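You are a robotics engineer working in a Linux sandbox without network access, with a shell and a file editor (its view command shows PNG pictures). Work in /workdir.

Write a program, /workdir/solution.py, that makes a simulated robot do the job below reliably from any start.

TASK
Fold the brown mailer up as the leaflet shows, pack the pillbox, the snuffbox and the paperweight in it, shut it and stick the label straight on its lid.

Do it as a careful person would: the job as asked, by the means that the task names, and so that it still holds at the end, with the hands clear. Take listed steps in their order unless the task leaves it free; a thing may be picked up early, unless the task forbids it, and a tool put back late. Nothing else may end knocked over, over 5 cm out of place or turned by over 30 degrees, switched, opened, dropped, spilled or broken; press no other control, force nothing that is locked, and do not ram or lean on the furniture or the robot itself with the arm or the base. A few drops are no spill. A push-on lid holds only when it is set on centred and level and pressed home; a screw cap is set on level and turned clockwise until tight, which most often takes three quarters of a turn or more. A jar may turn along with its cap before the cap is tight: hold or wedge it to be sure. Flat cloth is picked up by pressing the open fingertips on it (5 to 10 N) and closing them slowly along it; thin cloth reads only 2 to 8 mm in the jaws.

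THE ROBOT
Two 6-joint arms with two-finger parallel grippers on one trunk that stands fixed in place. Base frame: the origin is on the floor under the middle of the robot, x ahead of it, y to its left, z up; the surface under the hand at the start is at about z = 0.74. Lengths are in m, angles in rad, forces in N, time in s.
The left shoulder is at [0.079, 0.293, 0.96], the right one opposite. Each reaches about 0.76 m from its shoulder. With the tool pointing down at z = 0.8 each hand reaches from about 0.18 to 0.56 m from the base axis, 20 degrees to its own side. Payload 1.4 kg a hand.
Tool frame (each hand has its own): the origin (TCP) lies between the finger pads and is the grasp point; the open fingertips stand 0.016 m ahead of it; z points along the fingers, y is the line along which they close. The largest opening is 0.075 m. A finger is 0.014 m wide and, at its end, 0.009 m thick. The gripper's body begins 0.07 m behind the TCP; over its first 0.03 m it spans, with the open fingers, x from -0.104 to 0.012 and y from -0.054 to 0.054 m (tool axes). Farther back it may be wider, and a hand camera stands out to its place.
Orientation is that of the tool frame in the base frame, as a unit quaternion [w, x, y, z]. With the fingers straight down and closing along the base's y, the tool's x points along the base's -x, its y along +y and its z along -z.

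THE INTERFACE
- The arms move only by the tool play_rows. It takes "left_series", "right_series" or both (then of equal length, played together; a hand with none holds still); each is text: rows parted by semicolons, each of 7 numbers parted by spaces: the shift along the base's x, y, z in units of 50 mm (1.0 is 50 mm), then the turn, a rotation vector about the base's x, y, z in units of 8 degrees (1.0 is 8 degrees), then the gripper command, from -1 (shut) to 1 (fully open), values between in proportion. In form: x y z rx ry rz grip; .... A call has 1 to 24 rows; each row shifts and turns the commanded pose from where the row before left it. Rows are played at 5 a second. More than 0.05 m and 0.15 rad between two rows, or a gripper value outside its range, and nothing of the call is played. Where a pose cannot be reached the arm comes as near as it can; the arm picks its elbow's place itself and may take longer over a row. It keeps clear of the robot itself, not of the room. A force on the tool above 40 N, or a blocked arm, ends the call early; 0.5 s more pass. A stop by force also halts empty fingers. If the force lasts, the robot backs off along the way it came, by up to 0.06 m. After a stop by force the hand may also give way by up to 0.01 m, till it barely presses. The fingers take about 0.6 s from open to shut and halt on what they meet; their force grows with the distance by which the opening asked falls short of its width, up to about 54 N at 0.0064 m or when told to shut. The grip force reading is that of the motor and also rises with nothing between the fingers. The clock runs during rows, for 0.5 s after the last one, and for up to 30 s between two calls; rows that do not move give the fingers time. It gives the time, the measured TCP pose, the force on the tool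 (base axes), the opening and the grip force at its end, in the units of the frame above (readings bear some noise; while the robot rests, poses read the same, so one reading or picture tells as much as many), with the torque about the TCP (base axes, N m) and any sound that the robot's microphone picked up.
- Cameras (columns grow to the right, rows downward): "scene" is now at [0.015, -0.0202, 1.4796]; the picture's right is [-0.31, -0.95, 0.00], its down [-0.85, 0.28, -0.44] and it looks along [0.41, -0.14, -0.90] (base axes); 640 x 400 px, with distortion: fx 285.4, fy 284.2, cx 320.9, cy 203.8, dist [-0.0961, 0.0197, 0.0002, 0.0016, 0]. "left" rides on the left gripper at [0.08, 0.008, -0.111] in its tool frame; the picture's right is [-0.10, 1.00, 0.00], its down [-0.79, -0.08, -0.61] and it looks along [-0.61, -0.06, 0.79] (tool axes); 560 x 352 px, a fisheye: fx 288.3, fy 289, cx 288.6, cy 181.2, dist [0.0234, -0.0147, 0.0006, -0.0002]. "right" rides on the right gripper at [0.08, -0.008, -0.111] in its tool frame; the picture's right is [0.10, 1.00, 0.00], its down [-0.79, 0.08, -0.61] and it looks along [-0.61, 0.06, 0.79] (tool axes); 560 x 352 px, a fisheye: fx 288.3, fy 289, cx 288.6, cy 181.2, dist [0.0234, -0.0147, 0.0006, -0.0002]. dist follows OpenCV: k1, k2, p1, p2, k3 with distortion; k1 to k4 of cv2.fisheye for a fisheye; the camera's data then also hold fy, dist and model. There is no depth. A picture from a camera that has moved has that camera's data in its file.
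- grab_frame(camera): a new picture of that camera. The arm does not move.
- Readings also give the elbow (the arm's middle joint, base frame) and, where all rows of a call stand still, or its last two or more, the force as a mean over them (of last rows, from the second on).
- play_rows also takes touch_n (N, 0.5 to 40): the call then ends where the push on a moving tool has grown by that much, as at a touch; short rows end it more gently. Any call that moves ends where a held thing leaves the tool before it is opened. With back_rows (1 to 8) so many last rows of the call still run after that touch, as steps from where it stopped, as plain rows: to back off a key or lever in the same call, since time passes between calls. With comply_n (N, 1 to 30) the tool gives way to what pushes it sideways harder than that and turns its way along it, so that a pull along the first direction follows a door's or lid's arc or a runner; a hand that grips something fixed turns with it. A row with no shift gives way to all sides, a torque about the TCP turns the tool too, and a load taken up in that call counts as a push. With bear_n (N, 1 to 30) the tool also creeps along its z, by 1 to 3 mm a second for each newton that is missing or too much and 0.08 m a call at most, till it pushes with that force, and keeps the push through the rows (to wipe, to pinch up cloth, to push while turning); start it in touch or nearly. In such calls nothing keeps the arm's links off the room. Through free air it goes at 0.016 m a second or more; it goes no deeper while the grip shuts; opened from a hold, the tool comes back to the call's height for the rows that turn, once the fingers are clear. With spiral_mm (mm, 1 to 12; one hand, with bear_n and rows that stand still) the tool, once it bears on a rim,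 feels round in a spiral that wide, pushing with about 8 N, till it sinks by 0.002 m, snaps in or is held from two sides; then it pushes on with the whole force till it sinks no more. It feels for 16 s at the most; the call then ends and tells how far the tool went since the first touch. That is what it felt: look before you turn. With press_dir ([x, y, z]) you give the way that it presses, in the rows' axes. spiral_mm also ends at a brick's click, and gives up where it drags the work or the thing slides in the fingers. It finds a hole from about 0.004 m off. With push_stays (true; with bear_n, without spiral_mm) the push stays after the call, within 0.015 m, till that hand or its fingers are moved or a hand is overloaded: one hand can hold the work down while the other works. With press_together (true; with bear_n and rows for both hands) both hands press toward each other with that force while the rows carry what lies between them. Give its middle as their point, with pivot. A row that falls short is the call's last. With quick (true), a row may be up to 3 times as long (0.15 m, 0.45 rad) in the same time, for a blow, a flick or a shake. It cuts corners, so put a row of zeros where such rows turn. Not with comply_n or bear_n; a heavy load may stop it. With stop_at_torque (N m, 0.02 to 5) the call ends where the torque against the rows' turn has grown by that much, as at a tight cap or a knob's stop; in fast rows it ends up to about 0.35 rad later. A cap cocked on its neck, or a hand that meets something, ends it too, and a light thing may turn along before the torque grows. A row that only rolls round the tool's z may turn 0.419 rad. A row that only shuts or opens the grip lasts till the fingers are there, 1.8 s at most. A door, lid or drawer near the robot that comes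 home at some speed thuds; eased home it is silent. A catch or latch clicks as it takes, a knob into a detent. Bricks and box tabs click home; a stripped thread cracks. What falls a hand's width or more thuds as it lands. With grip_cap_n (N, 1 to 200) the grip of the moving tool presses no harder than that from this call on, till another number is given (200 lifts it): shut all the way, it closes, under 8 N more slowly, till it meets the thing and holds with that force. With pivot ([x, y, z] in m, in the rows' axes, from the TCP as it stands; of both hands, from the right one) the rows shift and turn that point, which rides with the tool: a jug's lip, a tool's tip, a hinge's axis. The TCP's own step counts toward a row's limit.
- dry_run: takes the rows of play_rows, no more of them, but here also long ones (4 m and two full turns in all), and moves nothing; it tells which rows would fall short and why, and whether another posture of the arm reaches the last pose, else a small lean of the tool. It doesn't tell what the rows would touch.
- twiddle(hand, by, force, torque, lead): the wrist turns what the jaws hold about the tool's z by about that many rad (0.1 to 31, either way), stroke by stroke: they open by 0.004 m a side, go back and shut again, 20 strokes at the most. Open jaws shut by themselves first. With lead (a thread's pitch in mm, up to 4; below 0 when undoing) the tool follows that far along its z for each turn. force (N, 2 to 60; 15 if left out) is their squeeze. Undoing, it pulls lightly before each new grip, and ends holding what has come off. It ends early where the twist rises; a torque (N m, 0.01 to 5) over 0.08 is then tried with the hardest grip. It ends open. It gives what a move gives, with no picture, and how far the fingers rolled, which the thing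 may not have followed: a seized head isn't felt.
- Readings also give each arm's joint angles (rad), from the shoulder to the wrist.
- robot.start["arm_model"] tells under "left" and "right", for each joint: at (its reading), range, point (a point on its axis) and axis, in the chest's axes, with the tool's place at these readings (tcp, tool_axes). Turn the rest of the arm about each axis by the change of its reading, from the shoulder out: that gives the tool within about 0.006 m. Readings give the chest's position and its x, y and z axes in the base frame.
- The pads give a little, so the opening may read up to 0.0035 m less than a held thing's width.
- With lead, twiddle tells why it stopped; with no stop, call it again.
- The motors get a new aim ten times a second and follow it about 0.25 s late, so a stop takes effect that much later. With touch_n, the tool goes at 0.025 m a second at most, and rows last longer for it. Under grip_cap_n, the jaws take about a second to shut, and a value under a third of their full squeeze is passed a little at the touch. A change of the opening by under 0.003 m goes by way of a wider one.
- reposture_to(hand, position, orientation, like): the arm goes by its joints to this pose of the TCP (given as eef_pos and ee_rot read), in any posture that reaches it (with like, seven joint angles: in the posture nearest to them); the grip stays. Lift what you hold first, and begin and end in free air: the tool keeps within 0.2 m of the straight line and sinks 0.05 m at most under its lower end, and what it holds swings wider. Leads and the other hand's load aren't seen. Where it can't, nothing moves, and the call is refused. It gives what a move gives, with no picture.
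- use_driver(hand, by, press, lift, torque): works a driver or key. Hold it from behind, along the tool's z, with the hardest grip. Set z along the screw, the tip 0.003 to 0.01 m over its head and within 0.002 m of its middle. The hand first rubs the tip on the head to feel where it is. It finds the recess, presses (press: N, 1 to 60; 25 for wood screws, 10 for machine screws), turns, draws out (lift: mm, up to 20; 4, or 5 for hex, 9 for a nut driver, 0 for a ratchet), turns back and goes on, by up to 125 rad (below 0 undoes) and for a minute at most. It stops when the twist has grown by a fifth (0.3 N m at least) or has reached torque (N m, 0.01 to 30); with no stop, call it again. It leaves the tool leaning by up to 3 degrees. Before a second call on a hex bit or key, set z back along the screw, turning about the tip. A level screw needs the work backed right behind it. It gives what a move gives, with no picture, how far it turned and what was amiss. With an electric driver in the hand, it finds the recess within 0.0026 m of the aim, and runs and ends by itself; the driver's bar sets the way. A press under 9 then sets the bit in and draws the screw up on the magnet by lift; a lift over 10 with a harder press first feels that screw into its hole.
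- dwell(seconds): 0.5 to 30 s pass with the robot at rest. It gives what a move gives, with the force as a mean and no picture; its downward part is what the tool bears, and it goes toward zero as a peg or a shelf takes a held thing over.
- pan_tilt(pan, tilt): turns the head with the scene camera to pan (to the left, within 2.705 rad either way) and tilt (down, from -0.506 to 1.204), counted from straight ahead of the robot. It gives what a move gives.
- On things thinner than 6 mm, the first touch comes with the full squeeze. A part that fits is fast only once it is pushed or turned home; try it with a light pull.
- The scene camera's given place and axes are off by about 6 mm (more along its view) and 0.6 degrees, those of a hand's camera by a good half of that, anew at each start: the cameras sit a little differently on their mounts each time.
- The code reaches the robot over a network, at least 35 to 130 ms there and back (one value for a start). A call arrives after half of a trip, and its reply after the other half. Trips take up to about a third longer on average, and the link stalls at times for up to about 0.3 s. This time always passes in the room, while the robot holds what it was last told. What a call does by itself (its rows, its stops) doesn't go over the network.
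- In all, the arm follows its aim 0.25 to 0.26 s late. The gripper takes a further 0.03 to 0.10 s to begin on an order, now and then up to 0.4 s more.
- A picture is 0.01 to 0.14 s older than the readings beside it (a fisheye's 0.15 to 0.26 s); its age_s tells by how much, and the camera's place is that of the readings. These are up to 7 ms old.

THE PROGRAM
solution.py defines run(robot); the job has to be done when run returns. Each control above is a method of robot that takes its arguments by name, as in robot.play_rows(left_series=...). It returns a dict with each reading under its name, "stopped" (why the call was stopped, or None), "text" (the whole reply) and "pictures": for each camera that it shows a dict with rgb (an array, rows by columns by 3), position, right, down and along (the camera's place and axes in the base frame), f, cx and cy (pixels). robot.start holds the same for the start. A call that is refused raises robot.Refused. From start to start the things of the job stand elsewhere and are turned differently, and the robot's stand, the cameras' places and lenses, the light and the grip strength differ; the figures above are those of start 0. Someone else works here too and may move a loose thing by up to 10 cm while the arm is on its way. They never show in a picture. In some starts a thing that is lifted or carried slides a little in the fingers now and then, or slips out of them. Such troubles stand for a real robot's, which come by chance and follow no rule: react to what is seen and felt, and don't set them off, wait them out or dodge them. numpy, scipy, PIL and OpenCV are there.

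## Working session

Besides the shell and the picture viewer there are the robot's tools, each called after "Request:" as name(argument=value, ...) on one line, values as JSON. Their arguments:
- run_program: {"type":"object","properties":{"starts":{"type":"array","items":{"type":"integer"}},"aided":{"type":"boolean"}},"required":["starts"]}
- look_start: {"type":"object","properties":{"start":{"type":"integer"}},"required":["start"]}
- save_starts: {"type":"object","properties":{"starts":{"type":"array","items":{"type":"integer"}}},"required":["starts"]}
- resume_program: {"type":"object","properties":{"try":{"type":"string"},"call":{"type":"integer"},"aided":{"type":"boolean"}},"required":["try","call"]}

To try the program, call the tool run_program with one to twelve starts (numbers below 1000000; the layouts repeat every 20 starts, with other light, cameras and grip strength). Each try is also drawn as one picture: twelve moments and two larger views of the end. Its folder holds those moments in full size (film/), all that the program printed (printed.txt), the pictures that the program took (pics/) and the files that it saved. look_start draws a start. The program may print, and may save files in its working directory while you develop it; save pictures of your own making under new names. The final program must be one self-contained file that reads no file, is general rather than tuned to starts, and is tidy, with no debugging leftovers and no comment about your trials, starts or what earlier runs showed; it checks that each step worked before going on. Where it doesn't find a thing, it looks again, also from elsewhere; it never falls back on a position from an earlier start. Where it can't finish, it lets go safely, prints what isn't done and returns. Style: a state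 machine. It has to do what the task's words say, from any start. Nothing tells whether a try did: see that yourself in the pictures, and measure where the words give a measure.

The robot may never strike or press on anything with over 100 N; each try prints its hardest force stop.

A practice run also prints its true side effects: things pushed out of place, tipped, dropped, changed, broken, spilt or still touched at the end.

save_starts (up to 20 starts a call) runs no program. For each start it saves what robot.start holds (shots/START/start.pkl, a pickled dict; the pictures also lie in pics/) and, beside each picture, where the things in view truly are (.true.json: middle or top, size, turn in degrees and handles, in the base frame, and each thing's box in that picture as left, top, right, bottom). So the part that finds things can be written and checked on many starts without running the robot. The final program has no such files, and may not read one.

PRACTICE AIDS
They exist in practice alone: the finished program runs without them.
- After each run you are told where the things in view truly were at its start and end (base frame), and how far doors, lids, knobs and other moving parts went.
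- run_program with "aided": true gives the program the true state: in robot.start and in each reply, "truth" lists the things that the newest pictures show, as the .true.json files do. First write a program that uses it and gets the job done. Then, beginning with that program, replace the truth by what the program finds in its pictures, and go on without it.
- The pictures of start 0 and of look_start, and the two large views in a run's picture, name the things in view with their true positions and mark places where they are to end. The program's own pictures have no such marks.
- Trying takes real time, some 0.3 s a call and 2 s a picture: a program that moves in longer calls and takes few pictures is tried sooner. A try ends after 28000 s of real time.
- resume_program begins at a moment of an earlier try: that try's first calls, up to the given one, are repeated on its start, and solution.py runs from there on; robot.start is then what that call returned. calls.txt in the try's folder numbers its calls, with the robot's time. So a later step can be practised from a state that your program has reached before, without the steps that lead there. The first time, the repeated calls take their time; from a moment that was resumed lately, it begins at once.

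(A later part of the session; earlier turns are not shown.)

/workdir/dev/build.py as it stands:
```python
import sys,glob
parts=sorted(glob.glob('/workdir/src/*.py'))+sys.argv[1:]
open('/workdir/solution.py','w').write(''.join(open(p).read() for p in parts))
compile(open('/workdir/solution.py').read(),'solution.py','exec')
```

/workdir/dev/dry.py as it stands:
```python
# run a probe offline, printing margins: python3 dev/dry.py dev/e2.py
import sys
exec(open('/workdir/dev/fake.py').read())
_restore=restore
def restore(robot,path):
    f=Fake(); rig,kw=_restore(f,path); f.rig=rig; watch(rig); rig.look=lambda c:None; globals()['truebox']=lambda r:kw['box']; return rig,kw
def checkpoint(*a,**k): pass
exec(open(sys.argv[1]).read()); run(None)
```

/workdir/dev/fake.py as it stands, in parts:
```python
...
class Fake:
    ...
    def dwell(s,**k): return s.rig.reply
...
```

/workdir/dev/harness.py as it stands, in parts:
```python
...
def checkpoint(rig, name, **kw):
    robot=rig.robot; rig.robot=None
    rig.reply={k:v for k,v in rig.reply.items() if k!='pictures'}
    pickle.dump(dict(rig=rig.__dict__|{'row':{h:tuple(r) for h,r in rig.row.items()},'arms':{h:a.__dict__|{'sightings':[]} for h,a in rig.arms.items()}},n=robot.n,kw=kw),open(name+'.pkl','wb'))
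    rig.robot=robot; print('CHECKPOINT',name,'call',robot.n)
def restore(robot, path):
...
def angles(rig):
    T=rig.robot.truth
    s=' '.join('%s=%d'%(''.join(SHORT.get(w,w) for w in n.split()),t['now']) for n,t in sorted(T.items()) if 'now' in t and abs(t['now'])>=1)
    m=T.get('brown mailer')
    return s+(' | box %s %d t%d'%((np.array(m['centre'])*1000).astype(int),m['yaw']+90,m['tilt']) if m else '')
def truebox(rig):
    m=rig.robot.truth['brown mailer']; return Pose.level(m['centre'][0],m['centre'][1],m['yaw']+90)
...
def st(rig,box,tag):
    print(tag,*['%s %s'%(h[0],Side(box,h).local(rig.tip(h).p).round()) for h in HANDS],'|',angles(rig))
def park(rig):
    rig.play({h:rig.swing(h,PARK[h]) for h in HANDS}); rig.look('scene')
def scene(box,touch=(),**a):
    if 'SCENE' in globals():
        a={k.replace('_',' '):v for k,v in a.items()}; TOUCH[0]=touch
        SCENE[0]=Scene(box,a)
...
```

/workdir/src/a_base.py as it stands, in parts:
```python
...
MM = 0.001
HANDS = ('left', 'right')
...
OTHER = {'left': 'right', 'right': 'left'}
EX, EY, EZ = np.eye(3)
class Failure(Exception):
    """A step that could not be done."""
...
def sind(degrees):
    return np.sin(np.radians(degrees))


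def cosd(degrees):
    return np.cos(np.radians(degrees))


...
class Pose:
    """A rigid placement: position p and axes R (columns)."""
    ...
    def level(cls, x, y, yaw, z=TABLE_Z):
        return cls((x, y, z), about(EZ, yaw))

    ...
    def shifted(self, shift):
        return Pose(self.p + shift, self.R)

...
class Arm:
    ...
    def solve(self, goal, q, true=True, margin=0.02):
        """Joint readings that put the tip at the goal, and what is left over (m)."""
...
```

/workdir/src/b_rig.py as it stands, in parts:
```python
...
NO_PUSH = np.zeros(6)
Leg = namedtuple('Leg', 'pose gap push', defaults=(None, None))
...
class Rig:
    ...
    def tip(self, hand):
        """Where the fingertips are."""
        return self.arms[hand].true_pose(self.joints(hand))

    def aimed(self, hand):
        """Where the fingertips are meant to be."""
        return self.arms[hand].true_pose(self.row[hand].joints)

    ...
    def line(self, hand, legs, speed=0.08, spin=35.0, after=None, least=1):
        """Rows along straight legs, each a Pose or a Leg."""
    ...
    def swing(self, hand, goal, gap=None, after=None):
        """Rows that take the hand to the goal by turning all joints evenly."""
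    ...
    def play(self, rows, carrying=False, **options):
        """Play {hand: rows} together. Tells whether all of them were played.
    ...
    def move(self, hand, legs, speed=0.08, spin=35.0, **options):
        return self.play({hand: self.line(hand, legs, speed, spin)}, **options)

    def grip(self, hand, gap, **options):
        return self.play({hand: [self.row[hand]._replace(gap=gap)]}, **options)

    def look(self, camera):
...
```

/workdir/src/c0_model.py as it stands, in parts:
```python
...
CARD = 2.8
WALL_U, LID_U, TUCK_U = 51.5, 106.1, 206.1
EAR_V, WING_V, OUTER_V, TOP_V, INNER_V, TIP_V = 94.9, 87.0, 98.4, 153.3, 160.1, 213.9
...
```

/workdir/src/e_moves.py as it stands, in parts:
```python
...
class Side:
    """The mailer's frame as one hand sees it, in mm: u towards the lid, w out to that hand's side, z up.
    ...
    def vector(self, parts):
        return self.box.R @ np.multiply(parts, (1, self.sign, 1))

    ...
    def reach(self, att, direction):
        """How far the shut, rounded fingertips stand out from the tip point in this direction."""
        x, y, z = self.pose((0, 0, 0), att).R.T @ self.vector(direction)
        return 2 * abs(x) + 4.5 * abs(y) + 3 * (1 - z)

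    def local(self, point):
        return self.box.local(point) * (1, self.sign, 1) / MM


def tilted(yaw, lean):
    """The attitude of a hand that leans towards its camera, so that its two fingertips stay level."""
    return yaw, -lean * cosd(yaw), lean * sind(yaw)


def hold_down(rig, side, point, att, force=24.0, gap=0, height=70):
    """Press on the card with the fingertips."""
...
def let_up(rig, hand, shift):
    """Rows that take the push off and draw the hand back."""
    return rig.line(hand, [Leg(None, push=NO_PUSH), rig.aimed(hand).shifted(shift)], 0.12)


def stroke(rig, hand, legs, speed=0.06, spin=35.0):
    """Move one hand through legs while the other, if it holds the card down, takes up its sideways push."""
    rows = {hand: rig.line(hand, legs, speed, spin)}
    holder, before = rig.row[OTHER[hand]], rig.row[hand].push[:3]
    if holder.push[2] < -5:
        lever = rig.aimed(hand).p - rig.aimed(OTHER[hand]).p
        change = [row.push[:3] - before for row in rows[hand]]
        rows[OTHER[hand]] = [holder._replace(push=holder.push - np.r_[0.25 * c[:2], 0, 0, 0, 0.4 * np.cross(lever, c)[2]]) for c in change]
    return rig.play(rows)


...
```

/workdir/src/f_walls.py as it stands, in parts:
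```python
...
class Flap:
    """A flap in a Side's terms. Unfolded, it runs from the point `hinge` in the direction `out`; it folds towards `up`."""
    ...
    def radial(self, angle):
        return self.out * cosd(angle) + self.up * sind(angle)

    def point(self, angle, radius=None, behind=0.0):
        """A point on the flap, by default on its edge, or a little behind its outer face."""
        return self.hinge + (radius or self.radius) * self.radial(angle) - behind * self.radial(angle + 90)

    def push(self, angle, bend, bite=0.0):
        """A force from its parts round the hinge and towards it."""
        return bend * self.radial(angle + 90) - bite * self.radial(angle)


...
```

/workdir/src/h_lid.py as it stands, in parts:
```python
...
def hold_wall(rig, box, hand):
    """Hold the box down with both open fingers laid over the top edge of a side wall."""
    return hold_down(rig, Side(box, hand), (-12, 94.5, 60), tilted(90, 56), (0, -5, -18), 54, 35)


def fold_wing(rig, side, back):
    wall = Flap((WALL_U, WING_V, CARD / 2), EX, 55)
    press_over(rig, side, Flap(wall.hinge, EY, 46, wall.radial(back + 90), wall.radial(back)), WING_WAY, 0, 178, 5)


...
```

Request:
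resume_program(try="069_start16", call=241, aided=true)

```text
start 16: the program ran to its end; ended at 682 s after 46 calls; force stops 0; side effects: parcel box is still touched; parcel box front is still touched; parcel box lid is still touched; parcel box flap is still touched; picture: runs/072_start16/film.png
truly, at the start (base frame, m): brown mailer middle [0.369, -0.034, 0.741], turned -101.0 degrees; pillbox middle [0.295, 0.306, 0.751], turned -124.0 degrees; brown mailer inside top [0.373, -0.035, 0.743], turned -101.0 degrees; snuffbox middle [0.502, 0.289, 0.751], turned -43.0 degrees; paperweight middle [0.364, 0.264, 0.751], turned -109.0 degrees; label middle [0.346, -0.382, 0.815], turned -68.0 degrees; label feeder middle [0.388, -0.365, 0.777], turned -68.0 degrees; brown mailer left front ear middle [0.316, 0.096, 0.741], turned to -0.0 degrees (shut 90.0, open 0.0); brown mailer left inner wall middle [0.406, 0.149, 0.741], turned to -0.0 degrees (shut 90.0, open 0.0); brown mailer left wall top middle [0.4, 0.12, 0.741], turned to -0.0 degrees (shut 90.0, open 0.0); brown mailer left outer wall middle [0.394, 0.09, 0.741], turned to -0.0 degrees (shut 90.0, open 0.0); brown mailer front wall middle [0.292, -0.018, 0.741], turned to 0.0 degrees (shut 90.0, open 0.0); brown mailer left back ear middle [0.469, 0.066, 0.741], turned to 0.0 degrees (shut 90.0, open 0.0); brown mailer right inner wall middle [0.333, -0.217, 0.741], turned to 0.0 degrees (shut 90.0, open 0.0); brown mailer back wall middle [0.447, -0.049, 0.741], turned to -0.0 degrees (shut 90.0, open 0.0); brown mailer right wall top middle [0.339, -0.188, 0.741], turned to -0.0 degrees (shut 90.0, open 0.0)
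truly, at the end (base frame, m): brown mailer middle [0.155, -0.371, 0.964], turned -98.0 degrees; pillbox middle [0.295, 0.306, 0.751], turned -124.0 degrees; brown mailer inside top [0.16, -0.372, 0.964], turned -98.0 degrees; snuffbox middle [0.502, 0.289, 0.751], turned -43.0 degrees; paperweight middle [0.364, 0.264, 0.751], turned -109.0 degrees; label middle [0.345, -0.383, 0.815], turned -68.0 degrees; brown mailer back wall middle [0.213, -0.379, 0.966], turned to 91.4 degrees (shut 90.0, open 0.0); brown mailer lid middle [0.232, -0.383, 1.04], turned to 16.5 degrees (shut 90.0, open 0.0); brown mailer right back ear middle [0.179, -0.47, 0.972], turned to 89.4 degrees (shut 90.0, open 0.0); brown mailer right lid wing middle [0.217, -0.489, 1.038], turned to 1.3 degrees (shut 90.0, open 0.0); brown mailer right wall top middle [0.167, -0.47, 1.011], turned to 84.5 degrees (shut 90.0, open 0.0); brown mailer right inner wall middle [0.156, -0.464, 0.988], turned to 94.7 degrees (shut 90.0, open 0.0); brown mailer tuck flap middle [0.248, -0.387, 1.111], turned to -12.9 degrees (shut 90.0, open 0.0); brown mailer right outer wall middle [0.154, -0.471, 0.987], turned to 89.5 degrees (shut 90.0, open 0.0); brown mailer left lid wing middle [0.254, -0.28, 1.041], turned to -22.3 degrees (shut 90.0, open 0.0); brown mailer left wall top middle [0.193, -0.281, 1.015], turned to 85.2 degrees (shut 90.0, open 0.0)
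truly, parts that move: brown mailer left front ear turns from 90 (shut) to 0 (open) degrees: -0 at the start, -0 to -0 on the way, -0 at the end; brown mailer left inner wall turns from 90 (shut) to 0 (open) degrees: -0 at the start, -0 to 94.1 on the way, 94.1 at the end; brown mailer left wall top turns from 90 (shut) to 0 (open) degrees: -0 at the start, -0 to 85.3 on the way, 85.2 at the end; brown mailer left outer wall turns from 90 (shut) to 0 (open) degrees: -0 at the start, -0 to 89.5 on the way, 89.5 at the end; brown mailer front wall turns from 90 (shut) to 0 (open) degrees: 0 at the start, 0 to 86 on the way, 86 at the end; brown mailer left back ear turns from 90 (shut) to 0 (open) degrees: 0 at the start, 0 to 89.5 on the way, 89.4 at the end; brown mailer right inner wall turns from 90 (shut) to 0 (open) degrees: 0 at the start, 0 to 94.9 on the way, 94.7 at the end; brown mailer back wall turns from 90 (shut) to 0 (open) degrees: -0 at the start, -0 to 91.4 on the way, 91.4 at the end
t=85 RBe=89 Rlidw=1 Ro=89 Rt=84 | box [345  -3 741] 6 t0
CHECKPOINT p11 call 259
pinched l [-65. 140.   9.] r [ 60.  55. 160.] | B=91 F=86 LBe=89 Li=94 Lo=89 Lt=85 lid=1 Rlidw=1 | box [345  -3 741] 6 t0
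bent l [-66. 137.   9.] r [ 78.  64. 229.] | B=91 F=86 LBe=89 Li=94 Lo=89 Lt=85 lid=1 Rlidw=1 tuck=2 | box [346   0 745] 7 t4
off l [-65. 135.  10.] r [ 10.  55. 206.] | B=91 F=86 LBe=89 Li=94 Llidw=-1 Lo=89 Lt=85 lid=2 Rlidw=1 tuck=1 | box [316 -13 741] 2 t0
CHECKPOINT p12 call 267
(0, 44) l [-65. 135.  10.] r [ 40.  -1. 180.] | B=91 F=86 LBe=89 Li=94 Llidw=-1 Lo=89 Lt=85 lid=2 Rlidw=1 tuck=1 | box [316 -13 741] 2 t0
(4, 57) l [-59. 132.  11.] r [ 10.   6. 157.] | B=91 F=86 LBe=89 Li=94 Llidw=-1 Lo=89 Lt=85 lid=2 Rlidw=1 tuck=1 | box [317 -14 741] 1 t0
(12, 72) l [-59. 131.  11.] r [-13.  11. 134.] | B=91 LBe=89 Li=94 Llidw=-1 Lo=89 Lt=85 lid=3 Rlidw=1 Rt=84 tuck=1 | box [313 -16 742] -1 t0
(25, 90) l [-68. 131.  11.] r [-12.  11. 122.] | B=91 LBe=89 Li=94 Llidw=-1 Lo=89 Lt=85 lid=5 Rlidw=1 Rt=84 tuck=1 | box [300 -16 742] -1 t0
(42, 104) l [-73. 131.  10.] r [-11.   6. 117.] | B=91 LBe=89 Li=94 Llidw=-5 Lo=89 Lt=85 lid=8 Rlidw=1 Rt=84 tuck=3 | box [274 -20 741] 9 t0
(54, 113) l [-76. 131.  10.] r [ 11.  -1. 139.] | B=91 F=86 LBe=89 Li=94 Llidw=-3 Lo=89 Lt=85 lid=8 Rlidw=1 tuck=5 | box [278 -14 742] 11 t0
(62, 115) l [-76. 132.  10.] r [ 17.  -1. 151.] | B=91 F=86 LBe=89 Li=94 Llidw=-3 Lo=89 Lt=85 lid=9 Rlidw=1 tuck=7 | box [279 -13 742] 11 t0
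(68, 113) l [-78. 132.  10.] r [ 20.  -3. 151.] | B=91 F=86 LBe=89 Li=94 Llidw=-7 Lo=89 Lt=85 lid=12 Rlidw=1 tuck=9 | box [286 -13 741] 14 t0
(74, 108) l [-80. 132.  10.] r [ 17.  -8. 142.] | B=91 F=86 LBe=89 Li=94 Llidw=-11 Lo=89 Lt=85 lid=15 Rlidw=1 tuck=9 | box [286 -13 741] 14 t0
released l [-79. 133.  10.] r [-28. -11. 102.] | B=91 LBe=89 Li=94 Llidw=-43 Lo=89 Lt=85 lid=30 Rlidw=1 Rt=84 tuck=-3 | box [283 -16 741] 13 t0
above l [-78. 133.  10.] r [-32.   4. 113.] | B=91 LBe=89 Li=94 Llidw=-33 Lo=89 Lt=85 lid=8 RBe=89 Rlidw=1 tuck=-3 | box [245 -72 794] 23 t19
pressed l [-76. 133.  10.] r [-45.  11.  50.] | B=91 LBe=89 Li=94 Llidw=-32 Lo=89 Lt=85 lid=13 RBe=89 Rlidw=1 tuck=-5 | box [237 -51 756] 21 t16
let up l [-68. 132.  10.] r [-36.   1. 115.] | B=91 LBe=89 Li=94 Llidw=-20 Lo=89 Lt=85 lid=10 RBe=89 Rlidw=1 tuck=-1 | box [245 -55 811] 16 t15
end l [-57. 413. 231.] r [-234.  369.  231.] | B=91 LBe=89 Llidw=-22 lid=16 RBe=89 Ri=94 Rlidw=1 Ro=89 Rt=84 tuck=-12 | box [ 155 -371  964] -8 t27
CHECKPOINT p13 call 287
```

```bash
cd /workdir; head -14 runs/072_start16/printed.txt | cut -c1-220
```

```text
REPLAY OFF left 0.011758401251870923
REPLAY OFF right 0.09480770010922106
start l [-178.  392.  231.] r [-166.  407.  230.] | LBe=89 Li=93 Lo=89 Lt=85 Ri=94 Rlidw=1 Ro=89 Rt=84 | box [412   5 741] -1 t0
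held l [-178.  392.  231.] r [-16.  98.  50.] | B=87 F=86 Li=93 RBe=90 Ri=94 Rlidw=1 Ro=90 Rt=84 | box [412   6 741] -1 t0
  top [ 83.1  73.  145.5] [ 49.2  53.3 113.7] F=86 LBe=89 Llidw=4 Lt=85 lid=8 RBe=90 Ri=94 Ro=90 Rt=84 | box [413  -1 751] -5 t6
wing l [ -2. 143. 155.] r [-59. 118.   8.] | F=86 LBe=89 Llidw=1 Lt=85 RBe=89 Ri=94 Rlidw=1 Ro=89 Rt=84 tuck=-1 | box [383   0 741] 10 t0
held l [-59. 129.  13.] r [-250.  363.  231.] | B=91 F=86 LBe=89 Li=94 Llidw=1 Lo=89 Lt=85 lid=3 tuck=-1 | box [384 -34 741] 19 t0
  top [ 90.9 102.5 151.7] [ 49.2  53.3 113.7] LBe=89 Li=94 Llidw=-2 Lo=89 Lt=85 lid=3 RBe=89 Rlidw=1 Rt=84 tuck=1 | box [380 -20 757] 23 t8
wing l [-65. 140.   9.] r [ -4. 143. 153.] | LBe=89 Li=94 Lo=89 Lt=85 RBe=89 Rlidw=1 Ro=89 Rt=84 | box [345  -3 741] 6 t0
CHECKPOINT p11 call 259
pinched l [-65. 140.   9.] r [ 60.  55. 160.] | B=91 F=86 LBe=89 Li=94 Lo=89 Lt=85 lid=1 Rlidw=1 | box [345  -3 741] 6 t0
bent l [-66. 137.   9.] r [ 78.  64. 229.] | B=91 F=86 LBe=89 Li=94 Lo=89 Lt=85 lid=1 Rlidw=1 tuck=2 | box [346   0 745] 7 t4
off l [-65. 135.  10.] r [ 10.  55. 206.] | B=91 F=86 LBe=89 Li=94 Llidw=-1 Lo=89 Lt=85 lid=2 Rlidw=1 tuck=1 | box [316 -13 741] 2 t0
CHECKPOINT p12 call 267
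```

```bash
cd /workdir; cat > dev/e2.py <<'E'
STATE={'back':88,'front':86}
def run(robot):
    rig,kw=restore(robot,'/workdir/runs/069_start16/p10left.pkl'); box=kw['box']; state=STATE; park(rig); box=truebox(rig); st(rig,box,'start')
    checkpoint(rig,'p10',box=box)
    hand='left'; o='right'; side=Side(box,hand)
    hold_wall(rig,box,o); st(rig,box,'held')
    G=globals()
    def s(rig,hand,legs,*a,**k):
        for i in range(0,min(len(legs),12)):
            G['_s'](rig,hand,[legs[i]],*a,**k); S=Side(box,hand)
            print('aim',S.local(rig.aimed(hand).p).round(),'is',S.local(rig.tip(hand).p).round(),' '.join(w for w in angles(rig).split() if w[:2] not in('RB','Ri','Ro','Rt','LB','Li','Lo','Lt')))
            if i in (1,4,7): rig.look('right'); rig.look('left')
        raise Failure('x')
    G['_s']=stroke; G['stroke']=s
    try: fold_wing(rig,side,87)
    except Failure: pass
E
python3 dev/build.py dev/harness.py dev/e2.py
```

```text
(no output)
```

Request:
resume_program(try="069_start16", call=241, aided=true)

```text
start 16: the program ran to its end; ended at 587 s after 25 calls; force stops 0; side effects: parcel box lid is still touched; parcel box right dust is still touched; parcel box left dust is still touched; parcel box right side is still touched; parcel box right roll is still touched; picture: runs/073_start16/film.png
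truly, at the start (base frame, m): brown mailer middle [0.369, -0.034, 0.741], turned -101.0 degrees; pillbox middle [0.295, 0.306, 0.751], turned -124.0 degrees; brown mailer inside top [0.373, -0.035, 0.743], turned -101.0 degrees; snuffbox middle [0.502, 0.289, 0.751], turned -43.0 degrees; paperweight middle [0.364, 0.264, 0.751], turned -109.0 degrees; label middle [0.346, -0.382, 0.815], turned -68.0 degrees; label feeder middle [0.388, -0.365, 0.777], turned -68.0 degrees; brown mailer left front ear middle [0.316, 0.096, 0.741], turned to -0.0 degrees (shut 90.0, open 0.0); brown mailer left inner wall middle [0.406, 0.149, 0.741], turned to -0.0 degrees (shut 90.0, open 0.0); brown mailer left wall top middle [0.4, 0.12, 0.741], turned to -0.0 degrees (shut 90.0, open 0.0); brown mailer left outer wall middle [0.394, 0.09, 0.741], turned to -0.0 degrees (shut 90.0, open 0.0); brown mailer front wall middle [0.292, -0.018, 0.741], turned to 0.0 degrees (shut 90.0, open 0.0); brown mailer left back ear middle [0.469, 0.066, 0.741], turned to 0.0 degrees (shut 90.0, open 0.0); brown mailer right inner wall middle [0.333, -0.217, 0.741], turned to 0.0 degrees (shut 90.0, open 0.0); brown mailer back wall middle [0.447, -0.049, 0.741], turned to -0.0 degrees (shut 90.0, open 0.0); brown mailer right wall top middle [0.339, -0.188, 0.741], turned to -0.0 degrees (shut 90.0, open 0.0)
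truly, at the end (base frame, m): brown mailer middle [0.405, 0.009, 0.743], turned -88.0 degrees; pillbox middle [0.295, 0.306, 0.751], turned -124.0 degrees; brown mailer inside top [0.409, 0.009, 0.745], turned -88.0 degrees; snuffbox middle [0.502, 0.289, 0.751], turned -43.0 degrees; paperweight middle [0.364, 0.264, 0.751], turned -109.0 degrees; label middle [0.345, -0.383, 0.815], turned -68.0 degrees; brown mailer right wall top middle [0.407, -0.085, 0.798], turned to 84.4 degrees (shut 90.0, open 0.0); brown mailer left lid wing middle [0.442, 0.117, 0.85], turned to 8.4 degrees (shut 90.0, open 0.0); brown mailer right outer wall middle [0.408, -0.089, 0.771], turned to 90.5 degrees (shut 90.0, open 0.0); brown mailer right front ear middle [0.377, -0.087, 0.77], turned to 90.5 degrees (shut 90.0, open 0.0); brown mailer right inner wall middle [0.408, -0.082, 0.772], turned to 94.8 degrees (shut 90.0, open 0.0); brown mailer right back ear middle [0.438, -0.084, 0.771], turned to 90.1 degrees (shut 90.0, open 0.0); brown mailer right lid wing middle [0.454, -0.096, 0.849], turned to -0.5 degrees (shut 90.0, open 0.0); brown mailer left wall top middle [0.4, 0.104, 0.799], turned to 85.3 degrees (shut 90.0, open 0.0); brown mailer lid middle [0.449, 0.011, 0.849], turned to 9.7 degrees (shut 90.0, open 0.0); brown mailer tuck flap middle [0.438, 0.01, 0.922], turned to -0.2 degrees (shut 90.0, open 0.0)
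truly, parts that move: brown mailer left front ear turns from 90 (shut) to 0 (open) degrees: -0 at the start, -0 to -0 on the way, -0 at the end; brown mailer left inner wall turns from 90 (shut) to 0 (open) degrees: -0 at the start, -0 to 93.9 on the way, 93.9 at the end; brown mailer left wall top turns from 90 (shut) to 0 (open) degrees: -0 at the start, -0 to 85.3 on the way, 85.3 at the end; brown mailer left outer wall turns from 90 (shut) to 0 (open) degrees: -0 at the start, -0 to 89.5 on the way, 89.5 at the end; brown mailer front wall turns from 90 (shut) to 0 (open) degrees: 0 at the start, 0 to 86 on the way, 86 at the end; brown mailer left back ear turns from 90 (shut) to 0 (open) degrees: 0 at the start, 0 to 89.4 on the way, 89.4 at the end; brown mailer right inner wall turns from 90 (shut) to 0 (open) degrees: 0 at the start, 0 to 94.8 on the way, 94.8 at the end; brown mailer back wall turns from 90 (shut) to 0 (open) degrees: -0 at the start, -0 to 87.1 on the way, 87.1 at the end
REPLAY OFF left 0.011758401251870923
REPLAY OFF right 0.09480770010922106
start l [-179.  392.  230.] r [-166.  407.  231.] | LBe=89 Li=93 Lo=89 Lt=85 Ri=94 Rlidw=1 Ro=89 Rt=84 | box [412   5 741] -1 t0
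CHECKPOINT p10 call 245
held l [-179.  392.  230.] r [-15.  93.  57.] | B=87 F=86 Li=93 RBe=90 Ri=94 Rlidw=1 Ro=90 Rt=84 | box [412   5 741] -1 t0
aim [ 68. 124. 113.] is [ 67. 122. 112.] Rlidw=1 | box [412 5 741] -1 t0
aim [ 61. 125. 113.] is [ 62. 123. 113.] Llidw=4 Rlidw=1 | box [412 6 741] -1 t0
aim [ 54. 124. 113.] is [ 56. 123. 114.] Llidw=7 RFe=90 Rlidw=1 | box [411 6 741] -1 t0
aim [ 48. 122. 114.] is [ 50. 121. 115.] Llidw=10 RFe=90 Rlidw=1 | box [410 7 741] 0 t0
aim [ 41. 120. 114.] is [ 45. 117. 118.] Llidw=9 RFe=90 Rlidw=1 | box [407 8 742] 2 t1
aim [ 36. 116. 114.] is [ 43. 115. 120.] Llidw=9 RFe=90 Rlidw=1 | box [406 9 743] 2 t1
aim [ 31. 111. 115.] is [ 42. 112. 123.] Llidw=9 RFe=90 Rlidw=1 | box [406 9 743] 2 t2
aim [ 28. 106. 115.] is [ 42. 108. 125.] Llidw=9 lid=8 RFe=90 Rlidw=1 | box [405 9 743] 3 t2
aim [ 25. 101. 115.] is [ 43. 103. 127.] Llidw=9 lid=8 RFe=90 Rlidw=1 | box [405 9 743] 3 t2
aim [ 24.  95. 115.] is [ 44.  98. 130.] Llidw=9 lid=9 RFe=90 | box [405 10 743] 3 t2
aim [ 23.  89. 115.] is [ 46.  94. 132.] Llidw=8 lid=9 RFe=90 | box [404 10 744] 3 t2
aim [ 23.  83. 115.] is [ 49.  94. 132.] Llidw=8 lid=9 RFe=90 | box [405 9 743] 2 t2
```

```bash
cd /workdir
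cat > src/h_lid.py <<'E'


# ------------------------------------------------------------------ the lid

LID_HEIGHT, LID_LENGTH = LID_U - WALL_U + CARD / 2, TUCK_U - LID_U
LID_MOMENT, TUCK_REST = 0.29, 48
SHUT = [(0, 44, 38, 18), (4, 57, 37, 18), (12, 72, 36, 20), (25, 90, 34, 26), (42, 104, 32, 36), (54, 113, 30, 44), (62, 115, 30, 48),
        (68, 113, 29, 50), (74, 108, 28, 50)]


def hold_wall(rig, box, hand):
    """Hold the box down with both open fingers laid over the top edge of a side wall."""
    return hold_down(rig, Side(box, hand), (-12, 94.5, 60), tilted(90, 56), (0, -4, -20), 54, 35)


def leave_wall(rig, box, hand):
    rig.play({hand: let_up(rig, hand, Side(box, hand).vector((-10, 40, 50)) * MM)})


def fold_wing(rig, side, back):
    """Pinch a wing of the upright lid and turn it far in, so that it springs back to square."""
    wall = Flap((WALL_U, WING_V, CARD / 2), EX, 108)
    wing, lean = Flap(wall.point(back), EY, 27, -EX), 48

    def leg(angle, gap=0, drawn=0):
        pose = side.pose(wing.point(angle), tilted(90 - angle, lean)) * Pose((0, 0, -drawn * MM))
        return Leg(pose, gap * MM, np.r_[0, 0, 0, 0.15 * side.sign * EZ * (angle > 100)])

    start = leg(0, 36, 50)
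    rows = rig.swing(side.hand, leg(0, 36, 90).pose, start.gap)
    rig.play({side.hand: rows + rig.line(side.hand, [start, leg(0, 36)], after=rows[-1])})
    rig.move(side.hand, [leg(0)]); rig.grip(side.hand, 0); st(rig,side.box,'pinched')
    rig.move(side.hand, [leg(angle) for angle in np.linspace(0, 158, 12)[1:]], spin=40); st(rig,side.box,'turned')
    rig.robot.dwell(seconds=5)
    rig.move(side.hand, [leg(angle) for angle in np.linspace(158, 95, 5)[1:]], spin=40); st(rig,side.box,'back')
    rig.move(side.hand, [leg(92, 24), leg(92, 24, 50)])


def fold_tuck(rig, side, back):
    """Pinch the tuck down to its hinge and bend it forwards."""
    hinge = Flap((WALL_U, 35, CARD / 2), EX, TUCK_U - WALL_U).point(back)
    tuck, first = Flap(hinge, EZ, 8, -EX), back - 90

    def leg(angle, gap, radius=8, give=0.0):
        return side.leg(tuck.point(angle, radius) + give * EX, (90, 0, 22 - angle / 4.2, -angle), gap=gap)

    start = leg(first + 8, 44, 66)
    rows = rig.swing(side.hand, start.pose.shifted(side.vector((-20, 40, 10)) * MM), start.gap)
    rig.play({side.hand: rows + rig.line(side.hand, [start, leg(first + 8, 44)], after=rows[-1])})
    rig.move(side.hand, [leg(first + 4, 0)], 0.02); rig.grip(side.hand, 0); st(rig,side.box,'pinched')
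    rig.move(side.hand, [leg(angle, 0, give=angle / 8) for angle in (20, 40, 60, 80)], spin=30); st(rig,side.box,'bent')
    rig.robot.dwell(seconds=4)
    rig.move(side.hand, [leg(60, 0, give=3), leg(45, 0)], spin=30)
    rig.grip(side.hand, 0.03)
    rig.move(side.hand, [leg(45, 30, 70)]); st(rig,side.box,'off')


def tuck_flap(lid):
    """The tuck, with the lid at this angle from the upright."""
    flap = Flap((WALL_U + 2, -25, LID_HEIGHT), EZ, LID_LENGTH, -EX)
    return Flap(flap.point(lid), flap.radial(lid), 50, flap.radial(lid + 90))


def shut_leg(side, lid, tuck, radius, lean, clear=0.0):
    """A fingertip on the tuck, with the push that bends both of the lid's hinges this far."""
    flap, att = tuck_flap(lid), (25, -lean, 20)
    behind = CARD / 2 + side.reach(att, flap.radial(tuck + 90)) + clear
    bend = LID_MOMENT * np.clip((tuck - TUCK_REST) / 32, 0, 1) / (radius * MM)
    bite = (bend * (radius + LID_LENGTH * cosd(tuck)) - LID_MOMENT * min(lid / 13, 1) / MM) / (LID_LENGTH * sind(tuck))
    return side.leg(flap.point(tuck, radius, behind), att, flap.push(tuck, bend, bite) * (clear == 0))


def shut_lid(rig, side):
    """Steer the tuck in behind the front wall with a fingertip, then press the lid home."""
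    first = shut_leg(side, *SHUT[0], 22).pose
    rows = rig.swing(side.hand, first.shifted(side.vector((-15, 10, 15)) * MM), 0)
    rig.play({side.hand: rows + rig.line(side.hand, [first], after=rows[-1])})
    for key in SHUT:
        scene(side.box,('tuck',),**{**STATE,'lid':key[0],'tuck':key[1]})
        stroke(rig, side.hand, [shut_leg(side, *key)]); st(rig,side.box,key[:2])
    away = shut_leg(side, *SHUT[-1][:3], 45, 14).pose.shifted(0.007 * EZ); away = Leg(away, None, NO_PUSH)
    stroke(rig, side.hand, [away], 0.05); st(rig,side.box,'released')
    att = (0, -25, 12)
    rig.move(side.hand, [side.pose((-65, 0, 115), att), side.pose((-32, 0, 112), att)], 0.12); st(rig,side.box,'above')
    stroke(rig, side.hand, [side.leg((-34, 0, 75), att, -2 * EZ), side.leg((-36, 0, 57), att, -4 * EZ), side.leg((-36, 0, 56), att, -10 * EZ)], 0.04); st(rig,side.box,'pressed')
    rig.robot.dwell(seconds=5)
    rig.play({side.hand: let_up(rig, side.hand, 0.06 * EZ)}); st(rig,side.box,'let up')
E
sed -i 's/0.25 \* c\[:2\], 0, 0, 0, 0.4 \* np/0.35 * c[:2], 0, 0, 0, 0.45 * np/' src/e_moves.py
cat >> dev/harness.py <<'E'
HIDE=[()]
_angles=angles
def angles(rig): return ' '.join(w for w in _angles(rig).split() if w.split('=')[0] not in HIDE[0])
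E
cat > dev/e2.py <<'E'
STATE={'back':88,'front':86}
def run(robot):
    HIDE[0]='RBe LBe RFe LFe Ri Li Ro Lo Rt Lt'.split()
    rig,kw=restore(robot,'/workdir/runs/069_start16/p10left.pkl'); box=kw['box']; state=STATE; park(rig); box=truebox(rig); st(rig,box,'start')
    for h in HANDS: state.update({h+' back ear':90,h+' front ear':90,h+' outer':90,h+' top':90,h+' inner':90})
    for hand in ('left','right'):
        o=OTHER[hand]; W=(o+' top',o+' outer',o+' inner',o+' front ear',o+' back ear'); scene(box,W,**state); side=Side(box,hand)
        hold_wall(rig,box,o); st(rig,box,'held')
        scene(box,W+(hand+' wing',),**state)
        fold_wing(rig,side,87); st(rig,box,'wing')
        state[hand+' wing']=92; scene(box,W,**state)
        if hand=='left':
            leave_wall(rig,box,o); park(rig); box=truebox(rig)
    checkpoint(rig,'p11',box=box)
    scene(box,W+('tuck',),**state)
    fold_tuck(rig,side,87); state['tuck']=48; scene(box,W+('tuck',),**state)
    checkpoint(rig,'p12',box=box)
    shut_lid(rig,side)
    leave_wall(rig,box,o); park(rig); rig.robot.dwell(seconds=10); rig.look('scene'); st(rig,box,'end')
    checkpoint(rig,'p13',box=truebox(rig))
E
python3 dev/dry.py dev/e2.py 2>&1| grep -E 'real|other|card|block|table|lim|Fail|Err' | uniq | cut -c1-200;  python3 dev/build.py dev/harness.py dev/e2.py
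```

```text
park<run         l.lim 10(j4@0/1) r.lim 9(j4@0/1)
hold_down<hold_wall r.card 7(tip/front@20/26)
fold_wing<run    l.lim 11(j4@0/23)
move<fold_wing   l.card 1(finger/left wing@0/1)
grip<fold_wing   l.card 1(finger/left wing@0/1)
Failure: the left hand cannot reach [0.5 0.1 0.8]
```

```bash
cd /workdir; cat > dev/g9.py <<'E'
exec(open('/workdir/dev/opt.py').read())
for bx in (0.41,0.37,0.33):
  box=Pose.level(bx,0,0)
  for lean in (48,40):
    S=Side(box,'right'); wing=Flap(Flap((WALL_U,WING_V,1.4),EX,108).point(87),EY,27,-EX); q=ARMS['right'].home; out=[]
    for a in (0,30,60,90,110,130,145,158):
        q,miss=ARMS['right'].solve(S.pose(wing.point(a),tilted(90-a,lean)),q,true=False); lim=ARMS['right'].limits; m=np.minimum(q-lim[:,0],lim[:,1]-q)
        out.append('%d:%s'%(a,'miss%d'%(miss*1000) if miss>1e-3 else 'j%d %d'%(m.argmin()+1,np.degrees(m.min()))))
    print(bx,lean,*out, np.degrees(q).round())
print(np.degrees(lim))
E
python3 dev/g9.py
```

```text
0.41 48 0:j5 41 30:j3 53 60:j3 43 90:j3 51 110:j5 46 130:j6 36 145:j4 12 158:miss97 [ 43.  72.  22.  87. 134. 117.]
0.41 40 0:j4 43 30:j3 61 60:j3 53 90:j3 59 110:j5 54 130:j4 37 145:j4 16 158:miss22 [ 41.  61.  43.  87. 127. 114.]
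0.37 48 0:j5 41 30:j3 43 60:j3 35 90:j3 44 110:j5 44 130:j6 30 145:j6 9 158:miss31 [ 47.  58.  53.  87. 133. 117.]
0.37 40 0:j6 48 30:j3 51 60:j3 44 90:j3 51 110:j5 52 130:j6 34 145:j6 15 158:miss2 [ 44.  51.  61.  85. 127. 117.]
0.33 48 0:j5 41 30:j3 34 60:j3 28 90:j3 38 110:j5 43 130:j6 23 145:j6 3 158:miss28 [ 51.  51.  66.  87. 131. 117.]
0.33 40 0:j5 50 30:j3 42 60:j3 36 90:j3 45 110:j5 51 130:j6 28 145:j6 9 158:miss14 [ 48.  45.  73.  82. 125. 117.]
[[-148.  173.]
 [ -88.  118.]
 [   2.  175.]
 [ -88.   88.]
 [   2.  178.]
 [-118.  118.]]
```

```bash
cd /workdir; sed -i 's/np.linspace(0, 158, 12)/np.linspace(0, 146, 12)/; s/np.linspace(158, 95, 5)/np.linspace(146, 88, 5)/; s/leg(92, 24), leg(92, 24, 50)/leg(86, 24), leg(86, 24, 50)/' src/h_lid.py
python3 dev/dry.py dev/e2.py 2>&1| grep -E 'real|other|card|block|table|lim|Fail|Err' | uniq | cut -c1-200;  python3 dev/build.py dev/harness.py dev/e2.py
```

```text
park<run         l.lim 10(j4@0/1) r.lim 9(j4@0/1)
hold_down<hold_wall r.card 7(tip/front@20/26)
fold_wing<run    l.lim 11(j4@0/23)
move<fold_wing   l.card 1(finger/left wing@0/1)
grip<fold_wing   l.card 1(finger/left wing@0/1)
move<fold_wing   l.card -8(body/tuck@21/22) other 2(cam@21/22) real 13(cam@21/22)
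move<fold_wing   l.card -2(body/tuck@0/8) other 10(cam@0/8) real 22(cam@0/8)
leave_wal<run    r.card 7(tip/front@0/9)
park<run         l.lim 10(j4@12/15) r.lim 9(j4@14/15)
hold_down<hold_wall l.card 4(tip/left wing@16/26)
fold_wing<run    r.lim 10(j4@0/22)
move<fold_wing   r.card 1(finger/right wing@0/1)
grip<fold_wing   r.card 1(finger/right wing@0/1)
move<fold_wing   r.lim 7(j4@21/22) r.card -8(body/tuck@21/22) other 0(body@21/22) real 19(finger@21/22)
move<fold_wing   r.card -2(body/tuck@0/8) other 10(body@0/8)
move<fold_tuck   r.card 1(finger/tuck@0/1)
grip<fold_tuck   r.card 1(finger/tuck@0/1)
move<fold_tuck   r.card -4(tip/lid@14/16) other 16(body@15/16)
move<fold_tuck   r.card -4(tip/lid@0/7) other 18(body@0/7)
grip<fold_tuck   r.card 5(finger/tuck@0/1)
stroke<shut_lid  r.card 9(finger/tuck@1/2) l.card -2(tip/left outer@0/2)
stroke<shut_lid  r.card 10(finger/tuck@1/2) l.card -2(tip/left outer@0/2)
stroke<shut_lid  l.card -2(tip/left outer@0/3)
stroke<shut_lid  r.card 11(tip/lid@0/3) l.card -2(tip/left outer@0/3)
stroke<shut_lid  r.card 4(tip/lid@0/3) l.card -2(tip/left outer@0/3)
stroke<shut_lid  r.card 3(tip/lid@0/2) l.card -2(tip/left outer@0/2)
stroke<shut_lid  r.card 2(tip/lid@0/2) l.card -2(tip/left outer@0/2)
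stroke<shut_lid  r.card 3(tip/front@0/1) l.card -2(tip/left outer@0/1) real 24(body@0/1)
stroke<shut_lid  r.card -3(tip/front@0/1) l.card -2(tip/left outer@0/1)
stroke<shut_lid  r.block 5(cam@2/3) r.card -3(tip/front@0/3) l.card -2(tip/left outer@0/3) other 20(body@2/3) real 24(body@2/3)
move<shut_lid    r.block 4(cam@0/7) r.card 10(tip/front@0/7)
stroke<shut_lid  r.card -6(finger/lid@8/10) l.card -2(tip/left outer@0/10)
shut_lid<run     r.card -6(finger/lid@0/6)
leave_wal<run    l.card -2(tip/left outer@0/9)
park<run         l.lim 10(j4@15/16) r.lim 9(j4@15/16)
```

Request:
resume_program(try="069_start16", call=241, aided=true)

```text
start 16: the program crashed; ended at 630 s after 25 calls; force stops 0; side effects: none; picture: runs/074_start16/film.png
truly, at the start (base frame, m): brown mailer middle [0.369, -0.034, 0.741], turned -101.0 degrees; pillbox middle [0.295, 0.306, 0.751], turned -124.0 degrees; brown mailer inside top [0.373, -0.035, 0.743], turned -101.0 degrees; snuffbox middle [0.502, 0.289, 0.751], turned -43.0 degrees; paperweight middle [0.364, 0.264, 0.751], turned -109.0 degrees; label middle [0.346, -0.382, 0.815], turned -68.0 degrees; label feeder middle [0.388, -0.365, 0.777], turned -68.0 degrees; brown mailer left front ear middle [0.316, 0.096, 0.741], turned to -0.0 degrees (shut 90.0, open 0.0); brown mailer left inner wall middle [0.406, 0.149, 0.741], turned to -0.0 degrees (shut 90.0, open 0.0); brown mailer left wall top middle [0.4, 0.12, 0.741], turned to -0.0 degrees (shut 90.0, open 0.0); brown mailer left outer wall middle [0.394, 0.09, 0.741], turned to -0.0 degrees (shut 90.0, open 0.0); brown mailer front wall middle [0.292, -0.018, 0.741], turned to 0.0 degrees (shut 90.0, open 0.0); brown mailer left back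 ear middle [0.469, 0.066, 0.741], turned to 0.0 degrees (shut 90.0, open 0.0); brown mailer right inner wall middle [0.333, -0.217, 0.741], turned to 0.0 degrees (shut 90.0, open 0.0); brown mailer back wall middle [0.447, -0.049, 0.741], turned to -0.0 degrees (shut 90.0, open 0.0); brown mailer right wall top middle [0.339, -0.188, 0.741], turned to -0.0 degrees (shut 90.0, open 0.0)
truly, at the end (base frame, m): brown mailer middle [0.442, 0.014, 0.741], turned -95.0 degrees; pillbox middle [0.295, 0.306, 0.751], turned -124.0 degrees; brown mailer inside top [0.446, 0.014, 0.743], turned -95.0 degrees; snuffbox middle [0.502, 0.289, 0.751], turned -43.0 degrees; paperweight middle [0.364, 0.264, 0.751], turned -109.0 degrees; label middle [0.345, -0.383, 0.815], turned -68.0 degrees; brown mailer left front ear middle [0.42, 0.112, 0.769], turned to 89.4 degrees (shut 90.0, open 0.0); brown mailer right lid wing middle [0.469, -0.08, 0.847], turned to 77.4 degrees (shut 90.0, open 0.0); brown mailer left outer wall middle [0.451, 0.113, 0.769], turned to 89.5 degrees (shut 90.0, open 0.0); brown mailer left inner wall middle [0.45, 0.105, 0.77], turned to 93.9 degrees (shut 90.0, open 0.0); brown mailer right wall top middle [0.433, -0.081, 0.797], turned to 84.6 degrees (shut 90.0, open 0.0); brown mailer left wall top middle [0.45, 0.109, 0.797], turned to 85.3 degrees (shut 90.0, open 0.0); brown mailer front wall middle [0.389, 0.019, 0.769], turned to 86.0 degrees (shut 90.0, open 0.0); brown mailer tuck flap middle [0.499, 0.009, 0.92], turned to -4.6 degrees (shut 90.0, open 0.0); brown mailer right inner wall middle [0.433, -0.077, 0.77], turned to 94.6 degrees (shut 90.0, open 0.0); brown mailer right front ear middle [0.402, -0.078, 0.769], turned to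 89.4 degrees (shut 90.0, open 0.0)
truly, parts that move: brown mailer left front ear turns from 90 (shut) to 0 (open) degrees: -0 at the start, -0 to 89.4 on the way, 89.4 at the end; brown mailer left inner wall turns from 90 (shut) to 0 (open) degrees: -0 at the start, -0 to 93.9 on the way, 93.9 at the end; brown mailer left wall top turns from 90 (shut) to 0 (open) degrees: -0 at the start, -0 to 85.3 on the way, 85.3 at the end; brown mailer left outer wall turns from 90 (shut) to 0 (open) degrees: -0 at the start, -0 to 90.4 on the way, 89.5 at the end; brown mailer front wall turns from 90 (shut) to 0 (open) degrees: 0 at the start, 0 to 86 on the way, 86 at the end; brown mailer left back ear turns from 90 (shut) to 0 (open) degrees: 0 at the start, 0 to 89.4 on the way, 89.4 at the end; brown mailer right inner wall turns from 90 (shut) to 0 (open) degrees: 0 at the start, 0 to 94.8 on the way, 94.6 at the end; brown mailer back wall turns from 90 (shut) to 0 (open) degrees: -0 at the start, -0 to 87.1 on the way, 86.9 at the end
REPLAY OFF left 0.011758401251870923
REPLAY OFF right 0.09480770010922106
start l [-178.  392.  231.] r [-166.  407.  230.] | Rlidw=1 | box [412 5 741] -1 t0
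held l [-178.  392.  231.] r [-54. 116.   7.] | B=87 F=86 Rlidw=1 | box [412 9 741] -1 t0
pinched l [ 56. 113. 108.] r [-54. 116.   7.] | lid=2 | box [414 9 741] -2 t0
turned l [ 37.  72. 115.] r [-54. 116.   7.] | Llidw=135 tuck=-14 | box [417 5 745] 8 t2
back l [ 33.  92. 111.] r [-54. 116.   7.] | Llidw=82 lid=2 | box [422 3 742] 5 t1
wing l [ -7.  91. 142.] r [-54. 116.   7.] | F=86 Llidw=78 tuck=-1 | box [422 3 741] 5 t0
held l [-60. 119.   8.] r [-223.  396.  230.] | B=86 F=86 Llidw=78 lid=2 tuck=-1 | box [426 5 741] 5 t0
pinched l [-60. 119.   8.] r [ 56. 114. 109.] | lid=2 Rlidw=1 | box [427 5 741] 6 t0
turned l [-60. 119.   8.] r [ 39.  75. 118.] | lid=1 Rlidw=133 tuck=-15 | box [439 13 746] -7 t3
back l [-60. 119.   8.] r [ 33.  94. 111.] | lid=2 Rlidw=79 tuck=-4 | box [442 14 742] -5 t1
wing l [-60. 119.   8.] r [ -8.  91. 143.] | F=86 Rlidw=77 tuck=-4 | box [442 14 741] -5 t0
CHECKPOINT p11 call 266
Traceback (most recent call last):
  File "solution.py", line 1180, in run
    fold_tuck(rig,side,87); state['tuck']=48; scene(box,W+('tuck',),**state)
    ~~~~~~~~~^^^^^^^^^^^^^
  File "solution.py", line 1035, in fold_tuck
    rig.play({side.hand: rows + rig.line(side.hand, [start, leg(first + 8, 44)], after=rows[-1])})
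                                ~~~~~~~~^^^^^^^^^^^^^^^^^^^^^^^^^^^^^^^^^^^^^^^^^^^^^^^^^^^^^^^^
  File "solution.py", line 357, in line
    raise Failure(f'the {hand} hand cannot reach {goal.p.round(3)}')
<run_path>.Failure: the right hand cannot reach [ 0.5 -0.   1. ]
```

```bash
cd /workdir; head -24 runs/074_start16/printed.txt | cut -c1-220
```

```text
REPLAY OFF left 0.011758401251870923
REPLAY OFF right 0.09480770010922106
start l [-178.  392.  231.] r [-166.  407.  230.] | Rlidw=1 | box [412 5 741] -1 t0
held l [-178.  392.  231.] r [-54. 116.   7.] | B=87 F=86 Rlidw=1 | box [412 9 741] -1 t0
pinched l [ 56. 113. 108.] r [-54. 116.   7.] | lid=2 | box [414 9 741] -2 t0
turned l [ 37.  72. 115.] r [-54. 116.   7.] | Llidw=135 tuck=-14 | box [417 5 745] 8 t2
back l [ 33.  92. 111.] r [-54. 116.   7.] | Llidw=82 lid=2 | box [422 3 742] 5 t1
wing l [ -7.  91. 142.] r [-54. 116.   7.] | F=86 Llidw=78 tuck=-1 | box [422 3 741] 5 t0
held l [-60. 119.   8.] r [-223.  396.  230.] | B=86 F=86 Llidw=78 lid=2 tuck=-1 | box [426 5 741] 5 t0
pinched l [-60. 119.   8.] r [ 56. 114. 109.] | lid=2 Rlidw=1 | box [427 5 741] 6 t0
turned l [-60. 119.   8.] r [ 39.  75. 118.] | lid=1 Rlidw=133 tuck=-15 | box [439 13 746] -7 t3
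back l [-60. 119.   8.] r [ 33.  94. 111.] | lid=2 Rlidw=79 tuck=-4 | box [442 14 742] -5 t1
wing l [-60. 119.   8.] r [ -8.  91. 143.] | F=86 Rlidw=77 tuck=-4 | box [442 14 741] -5 t0
CHECKPOINT p11 call 266
Traceback (most recent call last):
  File "solution.py", line 1180, in run
    fold_tuck(rig,side,87); state['tuck']=48; scene(box,W+('tuck',),**state)
    ~~~~~~~~~^^^^^^^^^^^^^
  File "solution.py", line 1035, in fold_tuck
    rig.play({side.hand: rows + rig.line(side.hand, [start, leg(first + 8, 44)], after=rows[-1])})
```

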